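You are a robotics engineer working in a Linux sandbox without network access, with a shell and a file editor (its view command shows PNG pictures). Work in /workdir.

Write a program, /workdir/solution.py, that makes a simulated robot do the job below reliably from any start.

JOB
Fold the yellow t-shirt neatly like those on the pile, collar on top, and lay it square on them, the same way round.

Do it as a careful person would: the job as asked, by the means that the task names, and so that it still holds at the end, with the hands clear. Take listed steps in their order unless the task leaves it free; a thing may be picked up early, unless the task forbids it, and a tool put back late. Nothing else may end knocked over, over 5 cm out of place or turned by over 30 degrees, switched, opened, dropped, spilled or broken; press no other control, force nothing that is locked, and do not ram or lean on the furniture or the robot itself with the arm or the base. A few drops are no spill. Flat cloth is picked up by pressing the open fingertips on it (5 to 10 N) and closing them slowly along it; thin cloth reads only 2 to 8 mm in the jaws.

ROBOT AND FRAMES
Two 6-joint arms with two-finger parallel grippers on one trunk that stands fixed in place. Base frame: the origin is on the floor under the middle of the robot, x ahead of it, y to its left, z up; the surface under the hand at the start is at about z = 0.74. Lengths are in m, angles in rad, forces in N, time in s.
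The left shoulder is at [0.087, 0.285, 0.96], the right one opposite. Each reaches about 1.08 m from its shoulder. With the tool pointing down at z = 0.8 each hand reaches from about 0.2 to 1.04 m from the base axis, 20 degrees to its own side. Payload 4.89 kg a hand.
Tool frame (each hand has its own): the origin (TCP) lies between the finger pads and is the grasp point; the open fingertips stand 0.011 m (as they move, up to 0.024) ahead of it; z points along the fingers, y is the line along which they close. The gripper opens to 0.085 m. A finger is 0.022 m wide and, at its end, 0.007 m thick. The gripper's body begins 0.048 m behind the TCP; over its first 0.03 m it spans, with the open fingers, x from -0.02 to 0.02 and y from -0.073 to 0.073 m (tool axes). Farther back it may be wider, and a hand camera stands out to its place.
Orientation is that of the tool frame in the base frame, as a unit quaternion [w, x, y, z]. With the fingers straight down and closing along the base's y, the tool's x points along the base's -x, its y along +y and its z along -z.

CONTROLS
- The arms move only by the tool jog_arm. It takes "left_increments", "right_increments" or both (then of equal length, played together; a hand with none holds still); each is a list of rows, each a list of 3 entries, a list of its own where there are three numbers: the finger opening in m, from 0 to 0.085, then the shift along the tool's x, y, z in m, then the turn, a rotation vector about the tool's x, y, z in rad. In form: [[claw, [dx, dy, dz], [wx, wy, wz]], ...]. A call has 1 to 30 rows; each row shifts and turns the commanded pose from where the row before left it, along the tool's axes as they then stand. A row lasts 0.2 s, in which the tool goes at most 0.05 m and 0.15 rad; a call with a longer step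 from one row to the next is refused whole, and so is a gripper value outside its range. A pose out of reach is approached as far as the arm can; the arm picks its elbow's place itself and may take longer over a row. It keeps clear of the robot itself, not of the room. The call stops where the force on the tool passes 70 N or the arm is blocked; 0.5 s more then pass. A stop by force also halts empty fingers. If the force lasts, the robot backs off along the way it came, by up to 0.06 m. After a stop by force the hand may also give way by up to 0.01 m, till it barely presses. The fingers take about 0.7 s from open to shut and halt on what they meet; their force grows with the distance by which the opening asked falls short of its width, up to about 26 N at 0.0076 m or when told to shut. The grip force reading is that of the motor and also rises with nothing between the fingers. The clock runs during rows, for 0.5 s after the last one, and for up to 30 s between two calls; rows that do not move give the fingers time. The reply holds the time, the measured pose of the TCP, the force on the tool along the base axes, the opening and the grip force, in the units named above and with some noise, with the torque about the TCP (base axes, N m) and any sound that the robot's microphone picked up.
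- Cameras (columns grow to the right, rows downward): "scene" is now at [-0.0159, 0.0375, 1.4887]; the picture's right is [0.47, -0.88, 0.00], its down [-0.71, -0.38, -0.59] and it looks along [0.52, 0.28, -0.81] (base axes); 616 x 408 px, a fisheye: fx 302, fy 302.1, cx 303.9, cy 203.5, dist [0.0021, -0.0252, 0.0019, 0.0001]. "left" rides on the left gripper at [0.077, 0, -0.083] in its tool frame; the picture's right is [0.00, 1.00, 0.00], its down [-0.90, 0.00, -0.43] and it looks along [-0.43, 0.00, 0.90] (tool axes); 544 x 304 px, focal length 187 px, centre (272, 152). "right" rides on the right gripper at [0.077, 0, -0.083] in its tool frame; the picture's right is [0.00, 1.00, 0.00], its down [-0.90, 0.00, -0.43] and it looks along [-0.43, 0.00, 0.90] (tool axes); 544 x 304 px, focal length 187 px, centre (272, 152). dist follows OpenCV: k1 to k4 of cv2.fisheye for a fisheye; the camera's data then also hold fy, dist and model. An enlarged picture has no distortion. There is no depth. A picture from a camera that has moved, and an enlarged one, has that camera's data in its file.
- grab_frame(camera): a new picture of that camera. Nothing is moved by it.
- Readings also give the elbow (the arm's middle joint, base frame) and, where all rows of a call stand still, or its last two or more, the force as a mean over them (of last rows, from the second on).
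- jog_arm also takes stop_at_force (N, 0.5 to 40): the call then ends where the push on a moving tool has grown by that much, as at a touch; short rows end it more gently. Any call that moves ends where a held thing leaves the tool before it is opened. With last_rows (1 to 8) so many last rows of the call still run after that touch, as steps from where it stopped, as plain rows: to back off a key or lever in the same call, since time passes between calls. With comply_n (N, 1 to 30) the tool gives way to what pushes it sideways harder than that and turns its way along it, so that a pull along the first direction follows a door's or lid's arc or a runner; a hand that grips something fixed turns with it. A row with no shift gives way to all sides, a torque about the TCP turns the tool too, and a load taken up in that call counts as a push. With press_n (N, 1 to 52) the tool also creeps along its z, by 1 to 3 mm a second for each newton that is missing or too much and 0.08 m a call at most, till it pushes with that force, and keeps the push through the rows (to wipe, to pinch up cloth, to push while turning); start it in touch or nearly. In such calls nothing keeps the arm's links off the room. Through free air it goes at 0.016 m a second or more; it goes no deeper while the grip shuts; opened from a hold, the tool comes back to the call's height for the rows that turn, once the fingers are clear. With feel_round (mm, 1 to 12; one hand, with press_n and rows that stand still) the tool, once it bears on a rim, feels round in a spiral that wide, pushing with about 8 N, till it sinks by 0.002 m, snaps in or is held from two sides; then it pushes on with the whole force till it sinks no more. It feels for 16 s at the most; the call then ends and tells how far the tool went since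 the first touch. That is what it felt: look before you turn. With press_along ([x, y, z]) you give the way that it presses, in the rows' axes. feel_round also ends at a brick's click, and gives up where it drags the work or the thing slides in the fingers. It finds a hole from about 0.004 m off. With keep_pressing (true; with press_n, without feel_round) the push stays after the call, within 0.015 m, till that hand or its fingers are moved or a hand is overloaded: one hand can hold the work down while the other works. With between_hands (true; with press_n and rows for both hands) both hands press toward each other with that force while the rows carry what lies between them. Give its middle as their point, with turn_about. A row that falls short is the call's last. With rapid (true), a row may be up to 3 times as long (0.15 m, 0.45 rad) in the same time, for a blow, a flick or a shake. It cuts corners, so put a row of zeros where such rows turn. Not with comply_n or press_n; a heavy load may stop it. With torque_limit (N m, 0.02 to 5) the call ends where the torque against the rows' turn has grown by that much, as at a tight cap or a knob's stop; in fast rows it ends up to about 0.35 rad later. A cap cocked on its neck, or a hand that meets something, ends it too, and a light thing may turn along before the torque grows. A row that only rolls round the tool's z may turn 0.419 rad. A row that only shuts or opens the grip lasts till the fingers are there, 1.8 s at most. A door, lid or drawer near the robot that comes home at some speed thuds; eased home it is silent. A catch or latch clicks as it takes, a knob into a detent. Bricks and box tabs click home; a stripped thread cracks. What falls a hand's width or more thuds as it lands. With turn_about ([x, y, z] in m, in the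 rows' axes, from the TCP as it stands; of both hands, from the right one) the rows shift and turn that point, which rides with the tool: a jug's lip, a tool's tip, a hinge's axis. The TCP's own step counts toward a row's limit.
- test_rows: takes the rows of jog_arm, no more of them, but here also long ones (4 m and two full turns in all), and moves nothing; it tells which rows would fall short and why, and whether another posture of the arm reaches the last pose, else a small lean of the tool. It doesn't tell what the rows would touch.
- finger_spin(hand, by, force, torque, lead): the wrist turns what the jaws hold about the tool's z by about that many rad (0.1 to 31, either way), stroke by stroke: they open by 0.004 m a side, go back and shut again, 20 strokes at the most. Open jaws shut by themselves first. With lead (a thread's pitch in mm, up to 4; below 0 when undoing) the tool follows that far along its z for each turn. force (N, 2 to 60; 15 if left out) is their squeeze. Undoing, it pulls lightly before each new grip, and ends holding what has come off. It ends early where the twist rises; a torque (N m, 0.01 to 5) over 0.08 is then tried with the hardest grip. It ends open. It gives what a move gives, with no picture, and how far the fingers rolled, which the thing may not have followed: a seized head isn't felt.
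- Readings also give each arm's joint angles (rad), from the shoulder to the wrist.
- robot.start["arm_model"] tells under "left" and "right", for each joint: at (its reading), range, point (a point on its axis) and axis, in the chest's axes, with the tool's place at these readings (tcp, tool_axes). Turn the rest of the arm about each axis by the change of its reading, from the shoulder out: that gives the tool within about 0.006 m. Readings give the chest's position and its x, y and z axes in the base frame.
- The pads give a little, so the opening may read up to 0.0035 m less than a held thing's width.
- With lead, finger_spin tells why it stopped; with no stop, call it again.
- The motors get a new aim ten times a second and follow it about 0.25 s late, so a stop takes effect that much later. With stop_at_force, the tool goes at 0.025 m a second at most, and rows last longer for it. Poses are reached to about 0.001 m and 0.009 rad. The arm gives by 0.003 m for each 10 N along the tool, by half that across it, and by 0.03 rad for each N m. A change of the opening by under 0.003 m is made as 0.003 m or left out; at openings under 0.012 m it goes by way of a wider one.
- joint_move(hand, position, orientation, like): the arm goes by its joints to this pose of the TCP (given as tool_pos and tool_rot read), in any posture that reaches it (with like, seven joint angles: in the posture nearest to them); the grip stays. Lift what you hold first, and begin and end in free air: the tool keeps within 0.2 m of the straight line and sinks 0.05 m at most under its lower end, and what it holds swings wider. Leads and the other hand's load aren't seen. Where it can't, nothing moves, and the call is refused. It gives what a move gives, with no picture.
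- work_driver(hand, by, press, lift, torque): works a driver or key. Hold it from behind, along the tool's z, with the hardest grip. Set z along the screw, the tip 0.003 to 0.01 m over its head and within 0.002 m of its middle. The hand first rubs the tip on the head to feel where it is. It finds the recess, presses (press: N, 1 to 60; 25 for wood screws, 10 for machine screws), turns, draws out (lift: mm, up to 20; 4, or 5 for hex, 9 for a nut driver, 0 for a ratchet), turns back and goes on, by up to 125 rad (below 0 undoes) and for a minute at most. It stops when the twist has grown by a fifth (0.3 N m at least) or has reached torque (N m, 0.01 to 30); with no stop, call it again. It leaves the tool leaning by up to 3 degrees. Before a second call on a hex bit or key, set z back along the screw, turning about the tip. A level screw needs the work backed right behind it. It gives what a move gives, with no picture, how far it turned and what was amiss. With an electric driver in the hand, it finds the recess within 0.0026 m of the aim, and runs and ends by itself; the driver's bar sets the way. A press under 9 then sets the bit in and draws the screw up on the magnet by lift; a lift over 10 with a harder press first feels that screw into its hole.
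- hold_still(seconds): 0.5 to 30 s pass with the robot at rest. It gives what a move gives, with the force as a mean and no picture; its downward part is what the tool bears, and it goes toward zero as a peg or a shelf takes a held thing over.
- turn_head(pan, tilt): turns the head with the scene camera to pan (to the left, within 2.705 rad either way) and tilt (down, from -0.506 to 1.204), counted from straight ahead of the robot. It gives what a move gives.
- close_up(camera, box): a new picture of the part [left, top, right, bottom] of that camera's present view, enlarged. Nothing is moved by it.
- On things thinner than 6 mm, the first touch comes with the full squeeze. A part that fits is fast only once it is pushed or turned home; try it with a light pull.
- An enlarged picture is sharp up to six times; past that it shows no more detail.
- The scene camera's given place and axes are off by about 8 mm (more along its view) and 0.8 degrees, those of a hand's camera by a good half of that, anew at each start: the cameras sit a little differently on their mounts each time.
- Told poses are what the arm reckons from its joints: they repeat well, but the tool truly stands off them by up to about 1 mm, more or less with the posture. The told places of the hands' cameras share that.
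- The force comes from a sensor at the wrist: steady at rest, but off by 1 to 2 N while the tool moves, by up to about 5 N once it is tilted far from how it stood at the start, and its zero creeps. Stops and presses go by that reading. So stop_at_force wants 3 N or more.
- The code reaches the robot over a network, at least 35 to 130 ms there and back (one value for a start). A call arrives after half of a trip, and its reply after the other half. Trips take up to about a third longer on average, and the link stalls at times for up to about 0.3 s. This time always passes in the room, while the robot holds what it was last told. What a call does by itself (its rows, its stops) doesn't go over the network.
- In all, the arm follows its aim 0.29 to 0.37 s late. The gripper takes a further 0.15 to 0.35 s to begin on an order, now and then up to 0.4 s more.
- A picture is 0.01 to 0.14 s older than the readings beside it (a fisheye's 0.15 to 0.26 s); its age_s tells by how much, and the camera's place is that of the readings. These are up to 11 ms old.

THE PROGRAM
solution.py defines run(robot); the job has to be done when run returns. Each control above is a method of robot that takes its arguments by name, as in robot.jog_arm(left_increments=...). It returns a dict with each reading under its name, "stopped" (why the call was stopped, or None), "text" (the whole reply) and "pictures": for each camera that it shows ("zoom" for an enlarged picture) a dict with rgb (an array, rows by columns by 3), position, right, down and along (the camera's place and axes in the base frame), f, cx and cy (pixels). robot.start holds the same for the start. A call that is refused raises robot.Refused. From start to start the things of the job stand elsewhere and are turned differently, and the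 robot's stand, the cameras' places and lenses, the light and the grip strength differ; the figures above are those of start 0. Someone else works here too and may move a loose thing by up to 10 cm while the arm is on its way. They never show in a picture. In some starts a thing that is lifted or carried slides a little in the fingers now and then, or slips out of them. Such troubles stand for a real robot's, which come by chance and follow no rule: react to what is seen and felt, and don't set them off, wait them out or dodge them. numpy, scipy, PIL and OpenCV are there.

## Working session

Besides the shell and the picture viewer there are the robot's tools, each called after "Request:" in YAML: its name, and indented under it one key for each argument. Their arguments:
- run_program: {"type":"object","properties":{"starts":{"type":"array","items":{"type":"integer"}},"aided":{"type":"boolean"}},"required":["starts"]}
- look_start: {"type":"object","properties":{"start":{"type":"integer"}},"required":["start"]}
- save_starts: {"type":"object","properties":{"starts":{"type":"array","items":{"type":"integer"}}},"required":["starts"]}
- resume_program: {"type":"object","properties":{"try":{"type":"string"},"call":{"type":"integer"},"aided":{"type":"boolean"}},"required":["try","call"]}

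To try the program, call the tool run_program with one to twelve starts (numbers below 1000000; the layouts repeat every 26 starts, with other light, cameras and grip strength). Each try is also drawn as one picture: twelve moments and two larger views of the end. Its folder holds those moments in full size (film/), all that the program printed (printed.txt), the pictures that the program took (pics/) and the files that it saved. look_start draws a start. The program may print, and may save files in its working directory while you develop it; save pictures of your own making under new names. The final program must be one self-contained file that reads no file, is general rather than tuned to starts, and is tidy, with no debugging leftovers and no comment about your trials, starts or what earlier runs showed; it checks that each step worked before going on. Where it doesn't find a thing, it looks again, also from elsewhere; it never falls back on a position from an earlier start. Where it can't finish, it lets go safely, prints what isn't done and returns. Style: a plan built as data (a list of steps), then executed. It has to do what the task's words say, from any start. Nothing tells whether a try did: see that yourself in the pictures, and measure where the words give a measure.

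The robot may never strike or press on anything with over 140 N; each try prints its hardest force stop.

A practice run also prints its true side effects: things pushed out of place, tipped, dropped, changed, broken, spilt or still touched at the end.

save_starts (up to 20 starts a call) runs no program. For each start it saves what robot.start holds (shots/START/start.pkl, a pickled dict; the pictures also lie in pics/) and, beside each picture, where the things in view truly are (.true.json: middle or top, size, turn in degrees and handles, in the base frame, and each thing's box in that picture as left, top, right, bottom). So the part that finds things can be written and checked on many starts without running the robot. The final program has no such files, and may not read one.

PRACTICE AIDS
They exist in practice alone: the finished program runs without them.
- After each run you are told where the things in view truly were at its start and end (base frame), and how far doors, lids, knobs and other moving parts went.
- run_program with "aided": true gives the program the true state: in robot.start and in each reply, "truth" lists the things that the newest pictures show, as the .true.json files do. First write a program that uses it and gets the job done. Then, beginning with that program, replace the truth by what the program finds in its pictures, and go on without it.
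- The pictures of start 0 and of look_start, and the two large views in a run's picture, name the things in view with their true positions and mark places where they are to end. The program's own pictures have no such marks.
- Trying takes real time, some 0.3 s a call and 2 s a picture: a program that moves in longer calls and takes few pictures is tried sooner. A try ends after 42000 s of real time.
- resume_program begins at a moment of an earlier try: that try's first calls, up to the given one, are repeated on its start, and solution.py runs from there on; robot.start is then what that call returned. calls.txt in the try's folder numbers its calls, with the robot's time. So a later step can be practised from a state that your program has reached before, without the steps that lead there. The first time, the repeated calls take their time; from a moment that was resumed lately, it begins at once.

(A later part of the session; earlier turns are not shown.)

```bash
cd /workdir; cat src/d_tracks.py; cat src/e_job.py
```

```text
# ---------------------------------------------------------------- ways of handling cloth
# A track is one hand's list of poses: it hovers, takes hold, carries, lets go and rises.

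BITE, SCOOP_LEAN = 0.021, 0.9
TOW = 0.18  # a folded shirt drawn by a corner turns about a point this far behind the grip
SLEW, LAG = 0.065, 0.007  # it trails this much nearer to lengthwise than its diagonal, and this much farther behind
REACH, ASKEW = 1.098, 0.9


def view_pose(hand, spot, height=0.0, distance=0.35):
    """The most upright pose from which the hand's camera has this spot in the middle of its free view."""
    outward = unit(spot - arm_base(hand)[:2])
    poses = [pose(spot - distance * np.sin(lean) * outward, height + distance * np.cos(lean), 0, lean * outward, 0.085)
             for lean in np.arange(0, 1.2, 0.05)]
    return min(poses, key=lambda p: Posture(hand, p).strain)


def pinch(place, yaw, opening, lean=(0, 0), hover=0.13):
    """Press the open fingertips on the cloth and close them along it."""
    return [pose(place, height, yaw, lean, opening) for height in (hover, 0.02, 0)] + [pose(place, 0, yaw, lean)]


def release(place, height, yaw, onward, lean=(0, 0), opening=0.025):
    """Set the cloth down, open, and wipe its pinched edge flat on the way out."""
    return [pose(place, height, yaw, lean), pose(place, height, yaw, lean, opening),
            pose(place + onward, height + 0.015, yaw, lean, opening), pose(place + onward, 0.13, yaw, lean, opening)]


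def drag_out(tip, outward, line, turn, height):
    """Let the shirt hang free from one tip, turned by so much, then draw it out along the line."""
    grip, yaw = tip - 0.01 * outward, jaw_yaw(left_of(outward))
    turned = yaw + turn
    return [pinch(grip, yaw, 0.04, hover=0.15)
            + [pose(grip - 0.03 * outward, 0.24, yaw), pose((grip + line.origin) / 2, 0.44, yaw + turn / 2)]
            + [pose(line.origin, height, turned)] * 8
            + [pose(line.origin, 0.42, turned), pose(line.place(0.15), 0.26, turned), pose(line.place(0.41), 0.04, turned)]
            + release(line.place(0.44), 0.012, turned, 0.02 * line.u, opening=0.04)]


def draw_aside(grip, way, distance):
    """Lift an edge a little and draw it this way, off what lies under it."""
    yaw = jaw_yaw(grip.outward)
    return (pinch(grip.place, yaw, 0.03) + [pose(grip.place + part * distance * way, 0.05, yaw) for part in (0.2, 0.75)]
            + release(grip.place + distance * way, 0.012, yaw, 0.025 * way))


def lay_out(grips, outward, flip, target, opening, spread, shear):
    """Let the shirt hang from two grips at one edge and draw it out along the target; a flip of -1 turns it over.

    To keep the arms apart, the hands lean toward each other by spread, and while they carry, along y by shear.
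    """
    held = Frame((grips[0].place + grips[1].place) / 2, outward)
    turn = wrap(bearing(target.u) - bearing(flip * held.u))
    tracks = []
    for grip in grips:
        toe = wrap(bearing(grip.outward) - bearing(held.u))
        yaw, (ahead, aside) = jaw_yaw(held.u), held.measure(grip.place)
        length, end_yaw = LENGTH - grip.drop - 0.012, yaw + turn + flip * 0.6 * toe
        tilt, slant = -spread * np.sign(aside), np.array([0, shear * np.sign(aside)])
        track = pinch(grip.place, yaw + toe, opening, tilt * held.v)
        for part, height in ((0, 0.1), (0.35, 0.27), (0.7, 0.39), (1, 0.47)):
            between = Frame((1 - part) * held.origin + part * target.origin, along(bearing(held.u) + part * turn))
            track.append(pose(between.place((1 - part) * ahead, aside), height - part * grip.drop,
                              (1 - part) * (yaw + toe) + part * end_yaw, tilt * between.v + slant))
        lean = tilt * flip * target.v
        track += [pose(target.place(u, flip * aside), height, end_yaw, lean + part * slant)
                  for u, height, part in ((0, length + 0.01, 1), (0.12, length - 0.1, 1), (length - 0.05, 0.05, 0.3))]
        tracks.append(track + release(target.place(length, flip * aside), 0.012, end_yaw, 0.025 * target.u, lean))
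    return tracks


def fold_over(edge, inward, depth, hover, lean):
    """Carry an edge in an arch over a fold line that lies so deep inside it."""
    grip, yaw, reach = edge + 0.012 * inward, jaw_yaw(inward), depth - 0.012
    arch = [pose(grip + reach * (1 - np.cos(angle)) * inward, 0.003 + 0.0045 * angle + 0.7 * reach * np.sin(angle), yaw, lean)
            for angle in np.pi * np.array([0.2, 0.4, 0.6, 0.8])]
    return pinch(grip, yaw, 0.03, lean, hover) + arch + release(grip + 2 * reach * inward, 0.017, yaw, 0.025 * inward, lean)


def fold_top_down(strip, crease, tops, spread):
    """Both hands carry the strip's top edge (lateral place: how far up it is there) over a crease so far up the strip."""
    tracks, yaw = [], jaw_yaw(strip.u)
    for v, top in tops.items():
        start, lean = top - 0.016, -spread * np.sign(v) * strip.v
        end = 2 * crease - start
        arch = [(start - 0.02, 0.04), (start - 0.1, 0.09), (end + 0.1, 0.09), (end + 0.03, 0.04)]
        tracks.append(pinch(strip.place(start, v), yaw, 0.04, lean)
                      + [pose(strip.place(u, v), height, yaw, lean) for u, height in arch]
                      + release(strip.place(end, v), 0.014, yaw, -0.025 * strip.u, lean))
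    return tracks


def corner_grip(pack, middle, side, inset):
    """The grip on the pack's fold so far from one end of it, and the way to draw it, were its middle at this frame."""
    way = bearing(middle.u) + side * (bearing([-pack.length, pack.width]) + SLEW)
    return Frame(middle.place(BITE - pack.length / 2, side * (pack.width / 2 - inset)), along(way))


def tow_path(start, goal, first, second, straight=0.04):
    """Places and headings of a grip that tows the pack from the start to the goal, on a curve and then straight."""
    begin, end = start.place(-TOW), goal.place(LAG - TOW - straight)
    controls = np.array([begin, begin + first * start.u, end - second * goal.u, end])
    t = np.linspace(0, 1, 200)[:, None] ** 2
    curve = np.hstack([(1 - t) ** 3, 3 * t * (1 - t) ** 2, 3 * t * t * (1 - t), t ** 3]) @ controls
    pivots = np.vstack([curve, goal.place(LAG - TOW - np.linspace(straight, 0, 20)[1:])])
    headings = np.unwrap(bearing(np.gradient(pivots, axis=0).T))
    places = pivots + TOW * along(headings).T
    run = np.r_[0, np.cumsum(np.linalg.norm(np.diff(places, axis=0), axis=1))]
    stops = np.linspace(0, run[-1], int(run[-1] / 0.03) + 2)
    return np.column_stack([np.interp(stops, run, c) for c in places.T]), np.interp(stops, run, headings)


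def best_tow_path(hand, pack, pile, side, room):
    """The gentlest path, for a grip near one end of the pack's fold, that stays on the table and in reach and ends straight."""
    base = arm_base(hand)[:2]

    def cost(path):
        places, headings = path
        middles = places - 0.115 * along(headings).T
        near = np.linalg.norm(middles - pile.frame.origin, axis=1) < 0.27
        bends = np.sum(np.diff(headings) ** 2 * (1 + 10 * near[1:])) + 10 * max(0, np.ptp(headings[-4:]) - 0.15)
        overreach = max(0, np.linalg.norm(places - base, axis=1).max() - REACH)
        overhang = max(0, 0.13 - room.margin(middles).min())
        return bends + 0.01 * len(places) + 100 * overreach + 30 * overhang

    aim = Frame(pile.frame.place(-0.004), pile.frame.u)  # the pack spreads that way when it is let go
    for inset in np.arange(0.018, 0.043, 0.003):
        start, goal = (corner_grip(pack, middle, side, inset) for middle in (pack.frame, aim))
        if np.linalg.norm(goal.origin - base) < REACH + 0.004:
            break
    handles = (0.01, 0.03, 0.06, 0.1, 0.15, 0.2, 0.3, 0.4)
    places, headings = min((tow_path(start, goal, *shape) for shape in itertools.product(handles, handles)), key=cost)
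    radii = np.linalg.norm(places - base, axis=1, keepdims=True)
    return base + (places - base) * np.minimum(REACH / radii, 1), headings


def towing_pose(arms, hand, place, height, heading, wanted):
    """The pose, with level fingertips, that comes nearest to pointing back at the towed pack, but for the wanted swerve."""
    choices = sorted(itertools.product(np.arange(-2.1, 2.11, 0.1), np.arange(-0.3, 1.21, 0.05)),
                     key=lambda choice: 1.5 * abs(choice[0] - wanted) + abs(choice[1] - SCOOP_LEAN))
    best, least = None, np.inf
    for swerve, tilt in choices:
        p = scoop_pose(place, height, heading + swerve, tilt)
        posture = Posture(hand, p)
        fault = max(0, posture.strain - 0.003)
        if fault < least - 0.001:
            fault += arms.intrusion(posture.spheres(), 0.02)
            if fault < least - 0.001:
                best, least = p, fault
        if least <= 0.001:
            break
    return best


def scoop_pose(place, height, backward, tilt=SCOOP_LEAN, opening=0.0):
    """One finger over the other, the hand standing off from its fingertips toward the bearing backward."""
    return pose(place, height, backward - np.pi / 2, -tilt * along(backward), opening)


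def final_swerve(arms, hand, places, headings, pile):
    """How far askew the hand must stand at the end of a tow."""
    return 0.9 * max((towing_pose(arms, hand, place, pile.top + 0.035, heading, 0)[3] + np.pi / 2 - heading
                      for place, heading in zip(places[-5:], headings[-5:])), key=abs)


def tow_onto_pile(arms, hand, places, headings, swerve, pile):
    """Slide one finger under the pack's corner, swerve as the hand must at the end, close, and draw it onto the pile."""
    crossing = pile.top + 0.105 + 0.013 * abs(swerve)  # held askew, more of the pack has to climb the pile's edge
    heights = np.interp(np.linalg.norm(places - places[-1], axis=1), [0, 0.075, 0.22, 0.42],
                        [pile.top + 0.021, crossing, crossing, 0.03])
    entry, opening = headings[0] + np.clip(swerve, -0.7, 0.7), 0.045
    low = (opening / 2 + 0.007) * np.sin(SCOOP_LEAN)
    track = [scoop_pose(places[0] + off * along(entry), height, entry, opening=opening)
             for off, height in ((0.05, 0.12), (0.05, low), (0.025, low), (0, low))]
    track += [scoop_pose(places[0], low, headings[0] + swerve, opening=jaws) for jaws in (opening, 0)]
    track += [towing_pose(arms, hand, *point, swerve) for point in zip(places[1:], heights[1:], headings[1:])]
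    last, back = track[-1], 0.045 * along(headings[-1] + np.clip(swerve, -1.1, 1.1))
    return [track + [last + [*shift, rise, 0, 0, 0, 0.03] for shift, rise in (([0, 0], 0.004), (back, 0.006), (back, 0.1))]]


# ---------------------------------------------------------------- the job

# What a spreading move should leave: the shirt on these spots, longest along this axis, and its top edge if known.
Outcome = namedtuple("Outcome", "spots axis top")


def spots_along(line):
    return [line.place(0.09), line.place(0.34)]


def streak(names, name):
    """How many times in a row the list ends with this name."""
    return len(list(itertools.takewhile(name.__eq__, reversed(names))))


class Job:
    """The steps of the job, and what they have found out."""

    def __init__(self, robot):
        self.robot, self.arms = robot, Arms(robot)
        self.room = self.pile = self.shirt = self.pack = None
        self.work = None  # where the spread shirt is to lie: from its middle toward its collar
        self.frame = None  # of the shirt as it is being folded: from its near end toward its collar
        self.length = LENGTH
        self.mount = {hand: np.zeros(3) for hand in SIDE}
        self.doubted = False  # whether the last grip was given up for a shirt that seemed moved
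        self.swerve = 0.0  # how far askew the hand stood as it towed
        self.pinched = {}  # the poses at which the hands last took hold

    # looking

    def sight_cameras(self):
        """Find how each hand's camera sits on its mount, over another background if need be."""
        for hand, side in SIDE.items():
            for spot in ([0.5, 0.2 * side], [0.7, 0.1 * side], None):
                p, picture = self.arms.at[hand], self.robot.grab_frame(camera=hand)["pictures"][hand]
                axes = tool_axes(p)
                error = mount_error(picture, p[:3] - FINGERTIP * axes[:, 2], axes, self.arms.width[hand])
                if error is not None:
                    self.mount[hand] = error
                    break
                if spot:
                    self.arms.travel({hand: view_pose(hand, np.array(spot))})

    def hand_picture(self, hand, box):
        picture = self.robot.close_up(camera=hand, box=box)["pictures"]["zoom"]
        return {**picture, "position": picture["position"] + self.mount[hand] @ camera_axes(picture)}

    def survey(self):
        """Find the table, the shirt and the pile with the head's camera."""
        self.arms.travel({hand: pose([0.62, 0.3 * side], 0.56, 0, (1.0, 0), 0.085) for hand, side in SIDE.items()})
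        pictures = []
        for pan in (0.0, -0.7, 0.7):
            self.robot.turn_head(pan=pan, tilt=0.85)
            self.robot.hold_still(seconds=0.5)
            pictures.append(self.robot.grab_frame(camera="scene")["pictures"]["scene"])
            room = Room(pictures)
            if room.pile is None and self.pile:
                room.pile = self.pile.frame.origin
            if room.shirt is not None and room.pile is not None:
                self.room = room
                return
        raise Trouble("the shirt or the pile is not to be seen on the table")

    def picture_of(self, spot, height=0.0):
        hand = nearer_hand(spot)
        self.arms.travel({hand: view_pose(hand, np.asarray(spot), height)})
        return self.hand_picture(hand, [122, 0, 422, 168])

    def floor_at(self, place):
        """The height of what lies under the shirt at this place."""
        return self.pile.top if self.pile.distance(place) < 0.02 else 0.0

    def see_shirt(self, spots, thickness):
        """Look down at the spots, and beyond them where the shirt goes on."""
        centre = np.mean(spots, 0)
        floor = self.floor_at(centre)
        pictures = [self.picture_of(spot, floor) for spot in spots]
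        for _ in range(4):
            view = Map(pictures, centre, 0.48, floor + thickness)
            cloth = view.yellow & self.room.map.at(self.room.table, view.xy)
            mask = largest_patch(cloth)
            if view.area(mask) < 0.006:
                break
            cut = view.xy[mask & view.grown(~view.seen, 0.012)]
            if not len(cut):
                return Shirt(view, mask)
            pictures.append(self.picture_of(cut[len(cut) // 2], floor))
        return None

    def look(self, spots, thickness=0.004):
        """See the shirt where it should be, or else search the table for it."""
        self.shirt = self.see_shirt(spots, thickness) if spots else None
        if self.shirt is None:
            self.survey()
            self.shirt = self.see_shirt([self.room.shirt], thickness)
< truncated lines 279-417 >
...frame.u, 0.14)]])
        if option:
            self.perform(option)
            top = Frame(collar.frame.place(0.12), collar.frame.u)
            middle = Frame(self.shirt.middle + 0.06 * top.u, top.v)
            return Outcome([middle.place(-0.11), middle.place(0.11)], top.v, top)
        return None

    def lay(self, grips, outward, ways, slack, opening=0.03):
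        """Draw the shirt out by two grips in the first of the ways (target and flip) that the arms can; tell the target."""
        spreads = (0.2, 0.35) if np.linalg.norm(grips[0].place - grips[1].place) < 0.19 else (0, 0.2)
        leans = [(spread, 0) for spread in spreads] + [(spreads[0], shear) for shear in (0.3, -0.3, 0.6, -0.6)]
        for target, flip in ways:
            option = self.choose(lay_out(grips, outward, flip, target, opening, *lean) for lean in leans)
            if option:
                tracks = self.take_hold(option)
                self.arms.move({hand: poses[:4] for hand, poses in tracks.items()})
                tracks = self.tauten({hand: poses[3:] for hand, poses in tracks.items()}, slack)
                self.arms.move({hand: poses[1:] for hand, poses in tracks.items()})
                return target
        return None

    def face_down_ways(self, heading, face_up):
        """Ways to lay the shirt face down at the work place: on this heading, or else partly turned to it."""
        off_pile = np.sign(left_of(heading) @ (self.work.origin - self.pile.frame.origin))
        for swerve in (0, 0.5, -0.5, 1.4, -1.4, 1.0, -1.0, 1.9, -1.9):
            direction = along(bearing(heading) + off_pile * swerve)
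            yield Frame(self.work.origin - LENGTH / 2 * direction, direction), -1 if face_up else 1

    def lay_by_top(self, grips, outward, face_up):
        line = self.lay(grips, outward, self.face_down_ways(self.work.u, face_up), 0.07)
        return line and Outcome(spots_along(line), line.u, Frame(line.place(LENGTH), line.u))

    def lay_by_hem(self, spread):
        ways = self.face_down_ways(-self.work.u, self.shirt.disc.any())
        grips = spread.hem_grips()
        line = self.lay(grips, grips[0].outward, ways, 2 * HALF_WIDTH + 0.01 - spread.hem_width)
        return line and Outcome(spots_along(line), line.u, Frame(line.place(0.02), -line.u))

    def lay_by_ends(self, ends):
        """Stretch the shirt between its two ends and draw it out sideways, so that its top edge comes free."""
        across = unit(ends[0] - ends[1])
        outward = left_of(across)
        grips = [Grip(end - side * 0.011 * across, outward, 0.085) for end, side in zip(ends, (1, -1))]
        places = (self.room.place_for(WIDE_SHAPE, along(side * angle))
                  for angle in (1.1, 2.04, 0.7, 2.44, 0.3, 2.84) for side in (1, -1))
        ways = ((Frame(place.place(-0.165), place.u), 1 if place.u @ outward > 0 else -1) for place in places)
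        line = self.lay(grips, outward, ways, SPAN + 0.03 - np.linalg.norm(ends[0] - ends[1]), 0.04)
        return line and Outcome([line.place(0.22, -0.13), line.place(0.22, 0.13)], line.v, Frame(line.place(0.35), line.u))

    def fit_to_fold(self, spread, lays):
        """Whether the shirt lies well enough; the more lays it has had, the less is asked."""
        in_place = spread.frame.u @ self.work.u > 0.95 and np.linalg.norm(self.shirt.middle - self.work.origin) < 0.09
        sleeves_out = min(spread.sleeve.values()) > HALF_WIDTH + 0.07 - 0.012 * lays
        return in_place and sleeves_out and not self.shirt.disc.any() and spread.flaw() < 0.7 + 0.15 * lays

    def spreading_moves(self, collar, spread, axis, made):
        """The moves (name, method, arguments) that suit the shirt as it lies, the best first, after those just made."""
        shirt, last, lays = self.shirt, made[-1] if made else None, streak(made, "shoulders")
        ends = shirt.ends(axis)
        if len(made) < 10 and self.pile.distance(shirt.outline) > 0.04:
            by_shoulders = spread and ("shoulders", self.lay_by_top, spread.top_grips(), spread.frame.u, shirt.disc.any())
            if collar and spread.drawn_out and lays < 3:
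                yield by_shoulders
            if collar and not spread.drawn_out:
                if collar.depth() < 0.2 and last != "collar":
                    yield "collar", self.free_collar, collar
                if made.count("neck") < 3:
                    yield "neck", self.lay_by_top, collar.shoulder_grips(), collar.frame.u, collar.face_up
            if spread and spread.hem_free and last != "hem":
                yield "hem", self.lay_by_hem, spread
            if spread and spread.drawn_out and lays < 2:
                yield by_shoulders
            if last == "ends" and shirt.area < 0.07:  # an end held two corners, so a third one stands out
                yield "flap", self.drag_by_flap, [shirt.side_corner(ends)] + shirt.flaps()[:3]
            if last and np.linalg.norm(ends[0] - ends[1]) > 0.42 and streak(made, "ends") < 2:
                yield "ends", self.lay_by_ends, ends
        flaps = shirt.flaps()[:4] + [(end, shirt.outward_at(end)) for end in ends]
        if last == "flap":  # what hung lowest is another corner
            flaps.sort(key=lambda flap: flap[0] @ axis)
        for first in range(len(flaps)):
            yield "flap", self.drag_by_flap, flaps[first:first + 4]

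    def spread_out(self):
        """Draw the shirt out by whatever lies free of it, till it lies flat and face down."""
        outcome, made, misses = None, [], 0
        for _ in range(ROUNDS):
            if outcome:
                self.look(outcome.spots)
            else:
                self.look([self.room.shirt] if self.shirt is None else None)
            top = outcome and outcome.top
            collar = self.shirt.collar(top.origin if top and made[-1] != "ends" else None)
            top = collar.frame if collar else top
            spread = top and Spread(self.shirt, top)
            if collar and self.fit_to_fold(spread, min(made.count("shoulders"), 3)):
                self.frame, self.length = spread.frame, spread.length
                return
            moves = self.spreading_moves(collar, spread, outcome.axis if outcome else np.zeros(2), made)
            try:
                for name, method, *arguments in itertools.islice(moves, misses // 2, None):  # two misses give a move up
                    result = method(*arguments)
                    if result:
                        outcome, made = result, [name] if name == "flap" else made + [name]
                        break
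                misses = 0
            except Trouble as trouble:
                print(f"While spreading the shirt: {trouble}.")
                self.let_go()
                misses += 1
                if not isinstance(trouble, Missed):
                    outcome, made = None, []
        raise Trouble("the shirt would not lie flat")

    # folding

    def fold_in(self, side, stations):
        """Fold one side over the back, holding its edge at these stations along the shirt."""
        frame, half = self.frame, self.pile.width / 2 + 0.009
        stations = sorted(stations, key=lambda u: frame.place(u)[0])
        edges, ahead = self.shirt.extent(frame, side, stations), frame.u * np.sign(frame.u[0])
        leans = ((0, 0), (0, 0.35), (0.4, 0.35), (-0.4, 0), (0.7, 0.7))  # of the near hand and the far one
        self.perform(self.choose(([fold_over(frame.place(u, side * edge), -side * frame.v, edge - half, hover, lean * ahead)
                                   for u, edge, lean in zip(stations, edges, pair)]
                                  for pair in leans for hover in (0.13, 0.05)), allowance=0.035))

    def fold_side(self, side):
        self.fold_in(side, [0.03, self.length - 0.095])

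    def check_side(self, side):
        """See that the folded side is straight, tuck in what sticks out, and set the frame by it."""
        half = self.pile.width / 2 + 0.003
        stations = np.arange(0.015, self.length - 0.03, 0.01)
        for tucks in range(3):
            shirt, frame = self.look(spots_along(self.frame), 0.007), self.frame
            slope, offset = shirt.side_edge(frame, side, stations)
            in_place = abs(slope) < 0.1 and abs(side * (offset + slope * self.length / 2) - half) < 0.02
            excess = shirt.extent(frame, side, stations) - (side * (offset + slope * stations) if in_place else half)
            if excess.min() < -0.022:
                raise Trouble("the folded side is crooked")
            if excess.max() < 0.014:
                if side == 1:
                    self.frame = Frame(frame.place(0, offset - half), frame.u + slope * frame.v)
                return
            if tucks < 2:
                self.fold_in(side, [max(stations[np.argmax(excess)], 0.03)])
        raise Trouble("something sticks out of the folded side")

    def check_strip(self):
        """Set the frame on the middle line of the strip that both side folds have left."""
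        stations = np.arange(0.04, self.length - 0.05, 0.01)
        (slope, left), (other_slope, right) = (self.shirt.side_edge(self.frame, side, stations) for side in (1, -1))
        width = left - right + (slope - other_slope) * self.length / 2
        axis = Frame(self.frame.place(0, (left + right) / 2), self.frame.u + (slope + other_slope) / 2 * self.frame.v)
        across = Frame(axis.origin, axis.v)
        hem = -np.median(self.shirt.extent(across, 1, [-0.06, -0.05, 0.05, 0.06]))
        self.frame, self.length = Frame(axis.place(hem), axis.u), axis.measure(self.shirt.cells)[0].max() - hem
        if abs(width - self.pile.width) > 0.022 or abs(slope - other_slope) > 0.1 or abs(self.length - LENGTH) > 0.035:
            raise Trouble("the folded sides leave no even strip")
        collar = self.shirt.collar(self.frame.place(self.length))
        if collar and abs(self.frame.measure(collar.frame.origin)[1]) > 0.014:
            raise Trouble("the collar is not in the middle of the strip")

    def fold_top(self):
        strip, crease = self.frame, self.length - self.pile.size[0] - 0.003
        tops = {v: self.shirt.extent(Frame(strip.origin, strip.v), -1, [v])[0] for v in (0.068, -0.068)}
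        self.perform(self.choose(fold_top_down(strip, crease, tops, spread) for spread in (0.15, 0.25, 0.35)))

    def check_pack(self):
        """See that the shirt is now a rectangle of the pile's size."""
        self.pack = Pack(self.look([self.frame.place(self.length - 1.5 * self.pile.size[0])], 0.016))
        if self.pack.flaw(self.pile) > 1.2:  # drawing it along will smooth it a little
            raise Trouble("the folded shirt is not square and of the pile's size")
        if self.pile.distance(self.shirt.outline) < 0.06:
            raise Trouble("the folded shirt lies too near the pile to be drawn onto it")

    # stacking

    def tow_to_pile(self):
        pack, pile = self.pack, self.pile
        hand = nearer_hand(pile.frame.origin)
        path = best_tow_path(hand, pack, pile, self.far_side(), self.room)
        self.swerve = final_swerve(self.arms, hand, *path, pile)
        self.perform(self.choose([tow_onto_pile(self.arms, hand, *path, self.swerve, pile)], [hand], 0.025))

    def far_side(self):
        """The side of the pile, 1 for its left, that is away from the work place."""
        return np.sign(self.arms.wall.u @ self.pile.frame.v)

    def smooth_fold(self):
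        """A hand that tows askew leaves the fold arched; stroke its free corner outward."""
        if abs(self.swerve) < ASKEW:
            return
        arms, pile, outward = self.arms, self.pile, -self.far_side() * self.pile.frame.v
        hand, corner = nearer_hand(pile.frame.origin), pile.frame.place(-0.085) + 0.06 * outward
        ahead = unit(corner - arm_base(hand)[:2])
        high, low, down = (pose(corner, pile.top + height, bearing(ahead), 0.7 * ahead, 0.02) for height in (0.14, 0.035, 0))
        arms.move({hand: [high, low]})
        end = arms.feel_down(hand, down) + np.r_[0.012 * outward, np.zeros(5)]
        arms.move({hand: [end, end + 0.08 * np.eye(7)[2]]})

    def check_stack(self):
        """See that the shirt is still neat, and that no edge of the pile is far from its own."""
        pile = self.pile
        shirt = self.look([pile.frame.origin], 0.018)
        pack, view = Pack(shirt), shirt.view
        if pack.flaw(pile) > 1:
            raise Trouble("the shirt is no longer neat")
        eye = view.pictures[0]["position"] - np.r_[pile.frame.origin, TABLE_Z + view.height]
        parallax = 0.008 * np.linalg.norm(eye[:2]) / eye[2]
        bare = Pile.patch(view, pile.frame.origin) & ~view.grown(largest_patch(shirt.mask, convex=True), 0.025 + parallax)
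        if pack.misfit(pile) > 0.024 + parallax or view.area(bare) > 0.0005:
            raise Trouble("the shirt is off the pile's edges")

    def clear_hands(self):
        self.arms.travel({})


ROUNDS, SETBACKS = 14, 4

# After a trouble in a step, the plan goes on at the step that it names.
Step = namedtuple("Step", "label purpose action arguments after_trouble")
PLAN = [
    Step("cameras", "sight the hands' cameras", Job.sight_cameras, (), "cameras"),
    Step("room", "find the table, the shirt and the pile", Job.survey, (), "room"),
    Step("pile", "measure the pile", Job.measure_pile, (), "room"),
    Step("spread", "spread the shirt flat and face down", Job.spread_out, (), "spread"),
    Step("left", "fold the left side in", Job.fold_side, (1,), "spread"),
    Step("left?", "find the left fold straight", Job.check_side, (1,), "spread"),
    Step("right", "fold the right side in", Job.fold_side, (-1,), "left?"),
    Step("right?", "find the right fold straight", Job.check_side, (-1,), "spread"),
    Step("strip?", "find the strip even", Job.check_strip, (), "spread"),
    Step("top", "fold the collar down over the hem", Job.fold_top, (), "right?"),
    Step("pile?", "find the pile again", Job.check_pile, (), "spread"),
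    Step("pack?", "find the shirt neatly folded", Job.check_pack, (), "spread"),
    Step("stack", "draw it onto the pile", Job.tow_to_pile, (), "pile?"),
    Step("smooth", "smooth its fold", Job.smooth_fold, (), "stack?"),
    Step("stack?", "find it square on the pile", Job.check_stack, (), "spread"),
    Step("clear", "take the hands clear", Job.clear_hands, (), "clear"),
]


def run(robot):
    job, index, setbacks = Job(robot), 0, 0
    while index < len(PLAN):
        step = PLAN[index]
        try:
            step.action(job, *step.arguments)
            index += 1
        except (Trouble, robot.Refused) as trouble:
            print(f"Could not {step.purpose}: {trouble}.")
            job.let_go()
            setbacks += 1
            if setbacks > SETBACKS:
                print("Not done: " + "; ".join(step.purpose for step in PLAN[index:]) + ".")
                return
            index = [step.label for step in PLAN].index(step.after_trouble)
    print("Done: the folded shirt lies on the pile.")
```

```bash
cd /workdir; sed -n 95,245p src/e_job.py
```

```text
        self.shirt = self.see_shirt(spots, thickness) if spots else None
        if self.shirt is None:
            self.survey()
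            self.shirt = self.see_shirt([self.room.shirt], thickness)
        if self.shirt is None:
            raise Trouble("the shirt is not in full view")
        return self.shirt

    def take_pile(self, pile):
        """Go by this measure of the pile from now on, and keep the arms out of what may stand behind it."""
        self.pile, frame = pile, pile.frame
        away = frame.v * np.sign(frame.v @ (frame.origin - self.work.origin))
        self.arms.wall = Frame(frame.origin + (pile.width / 2 + 0.17) * away, away)

    def measure_pile(self):
        """Find the pile's place, size, height and collar end from close by, and choose a place to work."""
        near = self.room.pile
        aside = near + 0.16 * unit([0, -near[1]])
        pile = Pile([self.picture_of(spot, 0.04) for spot in (aside, near)], near)
        direction = [-1 if pile.frame.u[0] > 0 else 1, 0]  # the last fold turns the collar about
        self.work = self.room.place_for(FLAT_SHAPE, direction)
        self.take_pile(pile)

    def check_pile(self):
        """See where the pile is now, since it may have been moved."""
        near = self.pile.frame.origin
        for searched in (False, True):
            try:
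                pile = Pile([self.picture_of(near, self.pile.top)], near, self.pile.top)
                if max(abs(pile.length - self.pile.length), abs(pile.width - self.pile.width)) < 0.015:
                    return self.take_pile(pile)
            except Trouble as trouble:
                print(f"While looking at the pile: {trouble}.")
            if not searched:
                self.survey()
                near = self.room.pile
        raise Trouble("the pile is partly hidden")

    # handling

    def check_unmoved(self, hand, place):
        """Make sure that the cloth under a hovering hand still lies as it was seen."""
        before = self.shirt.view
        view = Map([self.hand_picture(hand, [122, 50, 422, 218])], place, 0.12, before.height)
        known = (view.yellow | view.blue) & (np.linalg.norm(view.xy - place, axis=2) < 0.045)
        changed = np.mean(view.yellow[known] != before.at(before.yellow, view.xy[known])) if known.any() else 0
        self.doubted = changed > 0.3 and not self.doubted
        if self.doubted:
            raise Missed("the shirt is not where it was seen")

    def choose(self, candidates, hands=None, allowance=0.015):
        """The first of the candidates (lists of tracks) that the arms can follow, or else the nearest to that."""
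        best, least = None, allowance
        for tracks in candidates:
            option, fault = self.arms.assign(tracks, hands)
            if fault < least:
                best, least = option, fault
            if fault < 0.002:
                break
        return best

    def take_hold(self, option):
        """Follow the tracks (hand: poses) till the fingers are shut on cloth; tell what remains of them."""
        if option is None:
            raise Trouble("the arms cannot do that there")
        arms = self.arms
        hand, poses = next(iter(option.items()))
        shut = first_shut(poses)
        arms.travel({hand: poses[0] for hand, poses in option.items()})
        self.check_unmoved(hand, poses[shut][:2])
        if len(option) == 1 and poses[shut][2] < TABLE_Z + 0.02 and self.pile.distance(poses[shut][:2]) < 0.06:
            arms.move({hand: [np.r_[arms.feel_down(hand, poses[shut - 1])[:6], 0]]})
        else:
            arms.move({hand: poses[1:shut + 1] for hand, poses in option.items()})
            for hand, poses in option.items():
                p = poses[shut]
                if arms.width[hand] < 0.0014 and p[2] < TABLE_Z + 0.01:
                    arms.move({hand: pinch(p[:2], p[3], 0.045, p[4:6], hover=0.02)})
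        if min(arms.width[hand] for hand in option) < 0.001:
            raise Missed("the fingers closed on nothing")
        self.pinched = {hand: poses[shut] for hand, poses in option.items()}
        return {hand: poses[shut + 1:] for hand, poses in option.items()}

    def perform(self, option):
        self.arms.move(self.take_hold(option))

    def tauten(self, tracks, most):
        """Part the hands at their tracks' first poses till the cloth between them is just taut; shift the tracks so."""
        arms = self.arms
        apart = unit(tracks["left"][0][:2] - tracks["right"][0][:2])

        def parted(by):
            return {hand: poses + np.r_[by / 2 * SIDE[hand] * apart, np.zeros(5)] for hand, poses in tracks.items()}

        widening = 0.0
        while True:
            if min(arms.width.values()) < 0.001:
                raise Trouble("the cloth slipped out of the fingers")
            tension = np.subtract(arms.reply["right_wrist_force"], arms.reply["left_wrist_force"])[:2] @ apart / 2
            if tension > 2.5 or widening >= most:
                return parted(widening - max(tension - 3, 0) / 400)
            widening += 0.012
            arms.move({hand: poses[:1] for hand, poses in parted(widening).items()})

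    def let_go(self):
        """Bring what hangs in the hands back to where it was taken, open both hands and raise them."""
        arms = self.arms
        for stage in ("return", "lower", "open", "rise"):
            tracks = {}
            for hand, p in arms.at.items():
                q, floor = p.copy(), TABLE_Z + (self.floor_at(p[:2]) if self.pile else 0)
                hanging = p[6] == 0 and p[2] > floor + 0.12 and hand in self.pinched
                if stage == "return" and hanging:
                    q = self.pinched[hand] + 0.08 * np.eye(7)[2]
                elif stage == "lower" and hanging:
                    q[2] = floor + 0.08
                elif stage == "open":
                    q[6] = max(p[6], 0.03)
                elif stage == "rise":
                    q[2] = max(p[2], floor + 0.18)
                if np.any(q != p):
                    tracks[hand] = [q]
            try:
                if tracks:
                    arms.move(tracks)
            except (Trouble, self.robot.Refused) as trouble:
                print(f"While letting go: {trouble}.")

    # spreading

    def drag_by_flap(self, flaps):
        """Let the shirt hang by the first of these flaps that suits an arm, and draw it out in a line."""
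        direction = along(0.45 * np.sign(self.pile.frame.origin[1]))  # on a slant, so that two hands can take it next
        line = Frame(self.work.origin - np.clip(self.work.origin[0] - 0.46, 0.18, 0.22) * direction, direction)
        turns = [wrap(bearing(line.u) - bearing(outward) - 0.15) for _, outward in flaps]
        self.perform(self.choose(drag_out(tip, outward, line, turn, height)
                                 for (tip, outward), least_turn in zip(flaps, turns) for height in (0.57, 0.52, 0.47)
                                 for turn in (least_turn, least_turn - 2 * np.pi * np.sign(least_turn))))
        return Outcome(spots_along(line), line.u, None)

    def free_collar(self, collar):
        """Draw the collar away from the rest, so that nothing lies under the shoulders."""
        option = self.choose([[draw_aside(collar.free_grip(), collar.frame.u, 0.14)]])
        if option:
            self.perform(option)
            top = Frame(collar.frame.place(0.12), collar.frame.u)
            middle = Frame(self.shirt.middle + 0.06 * top.u, top.v)
            return Outcome([middle.place(-0.11), middle.place(0.11)], top.v, top)
        return None

    def lay(self, grips, outward, ways, slack, opening=0.03):
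```

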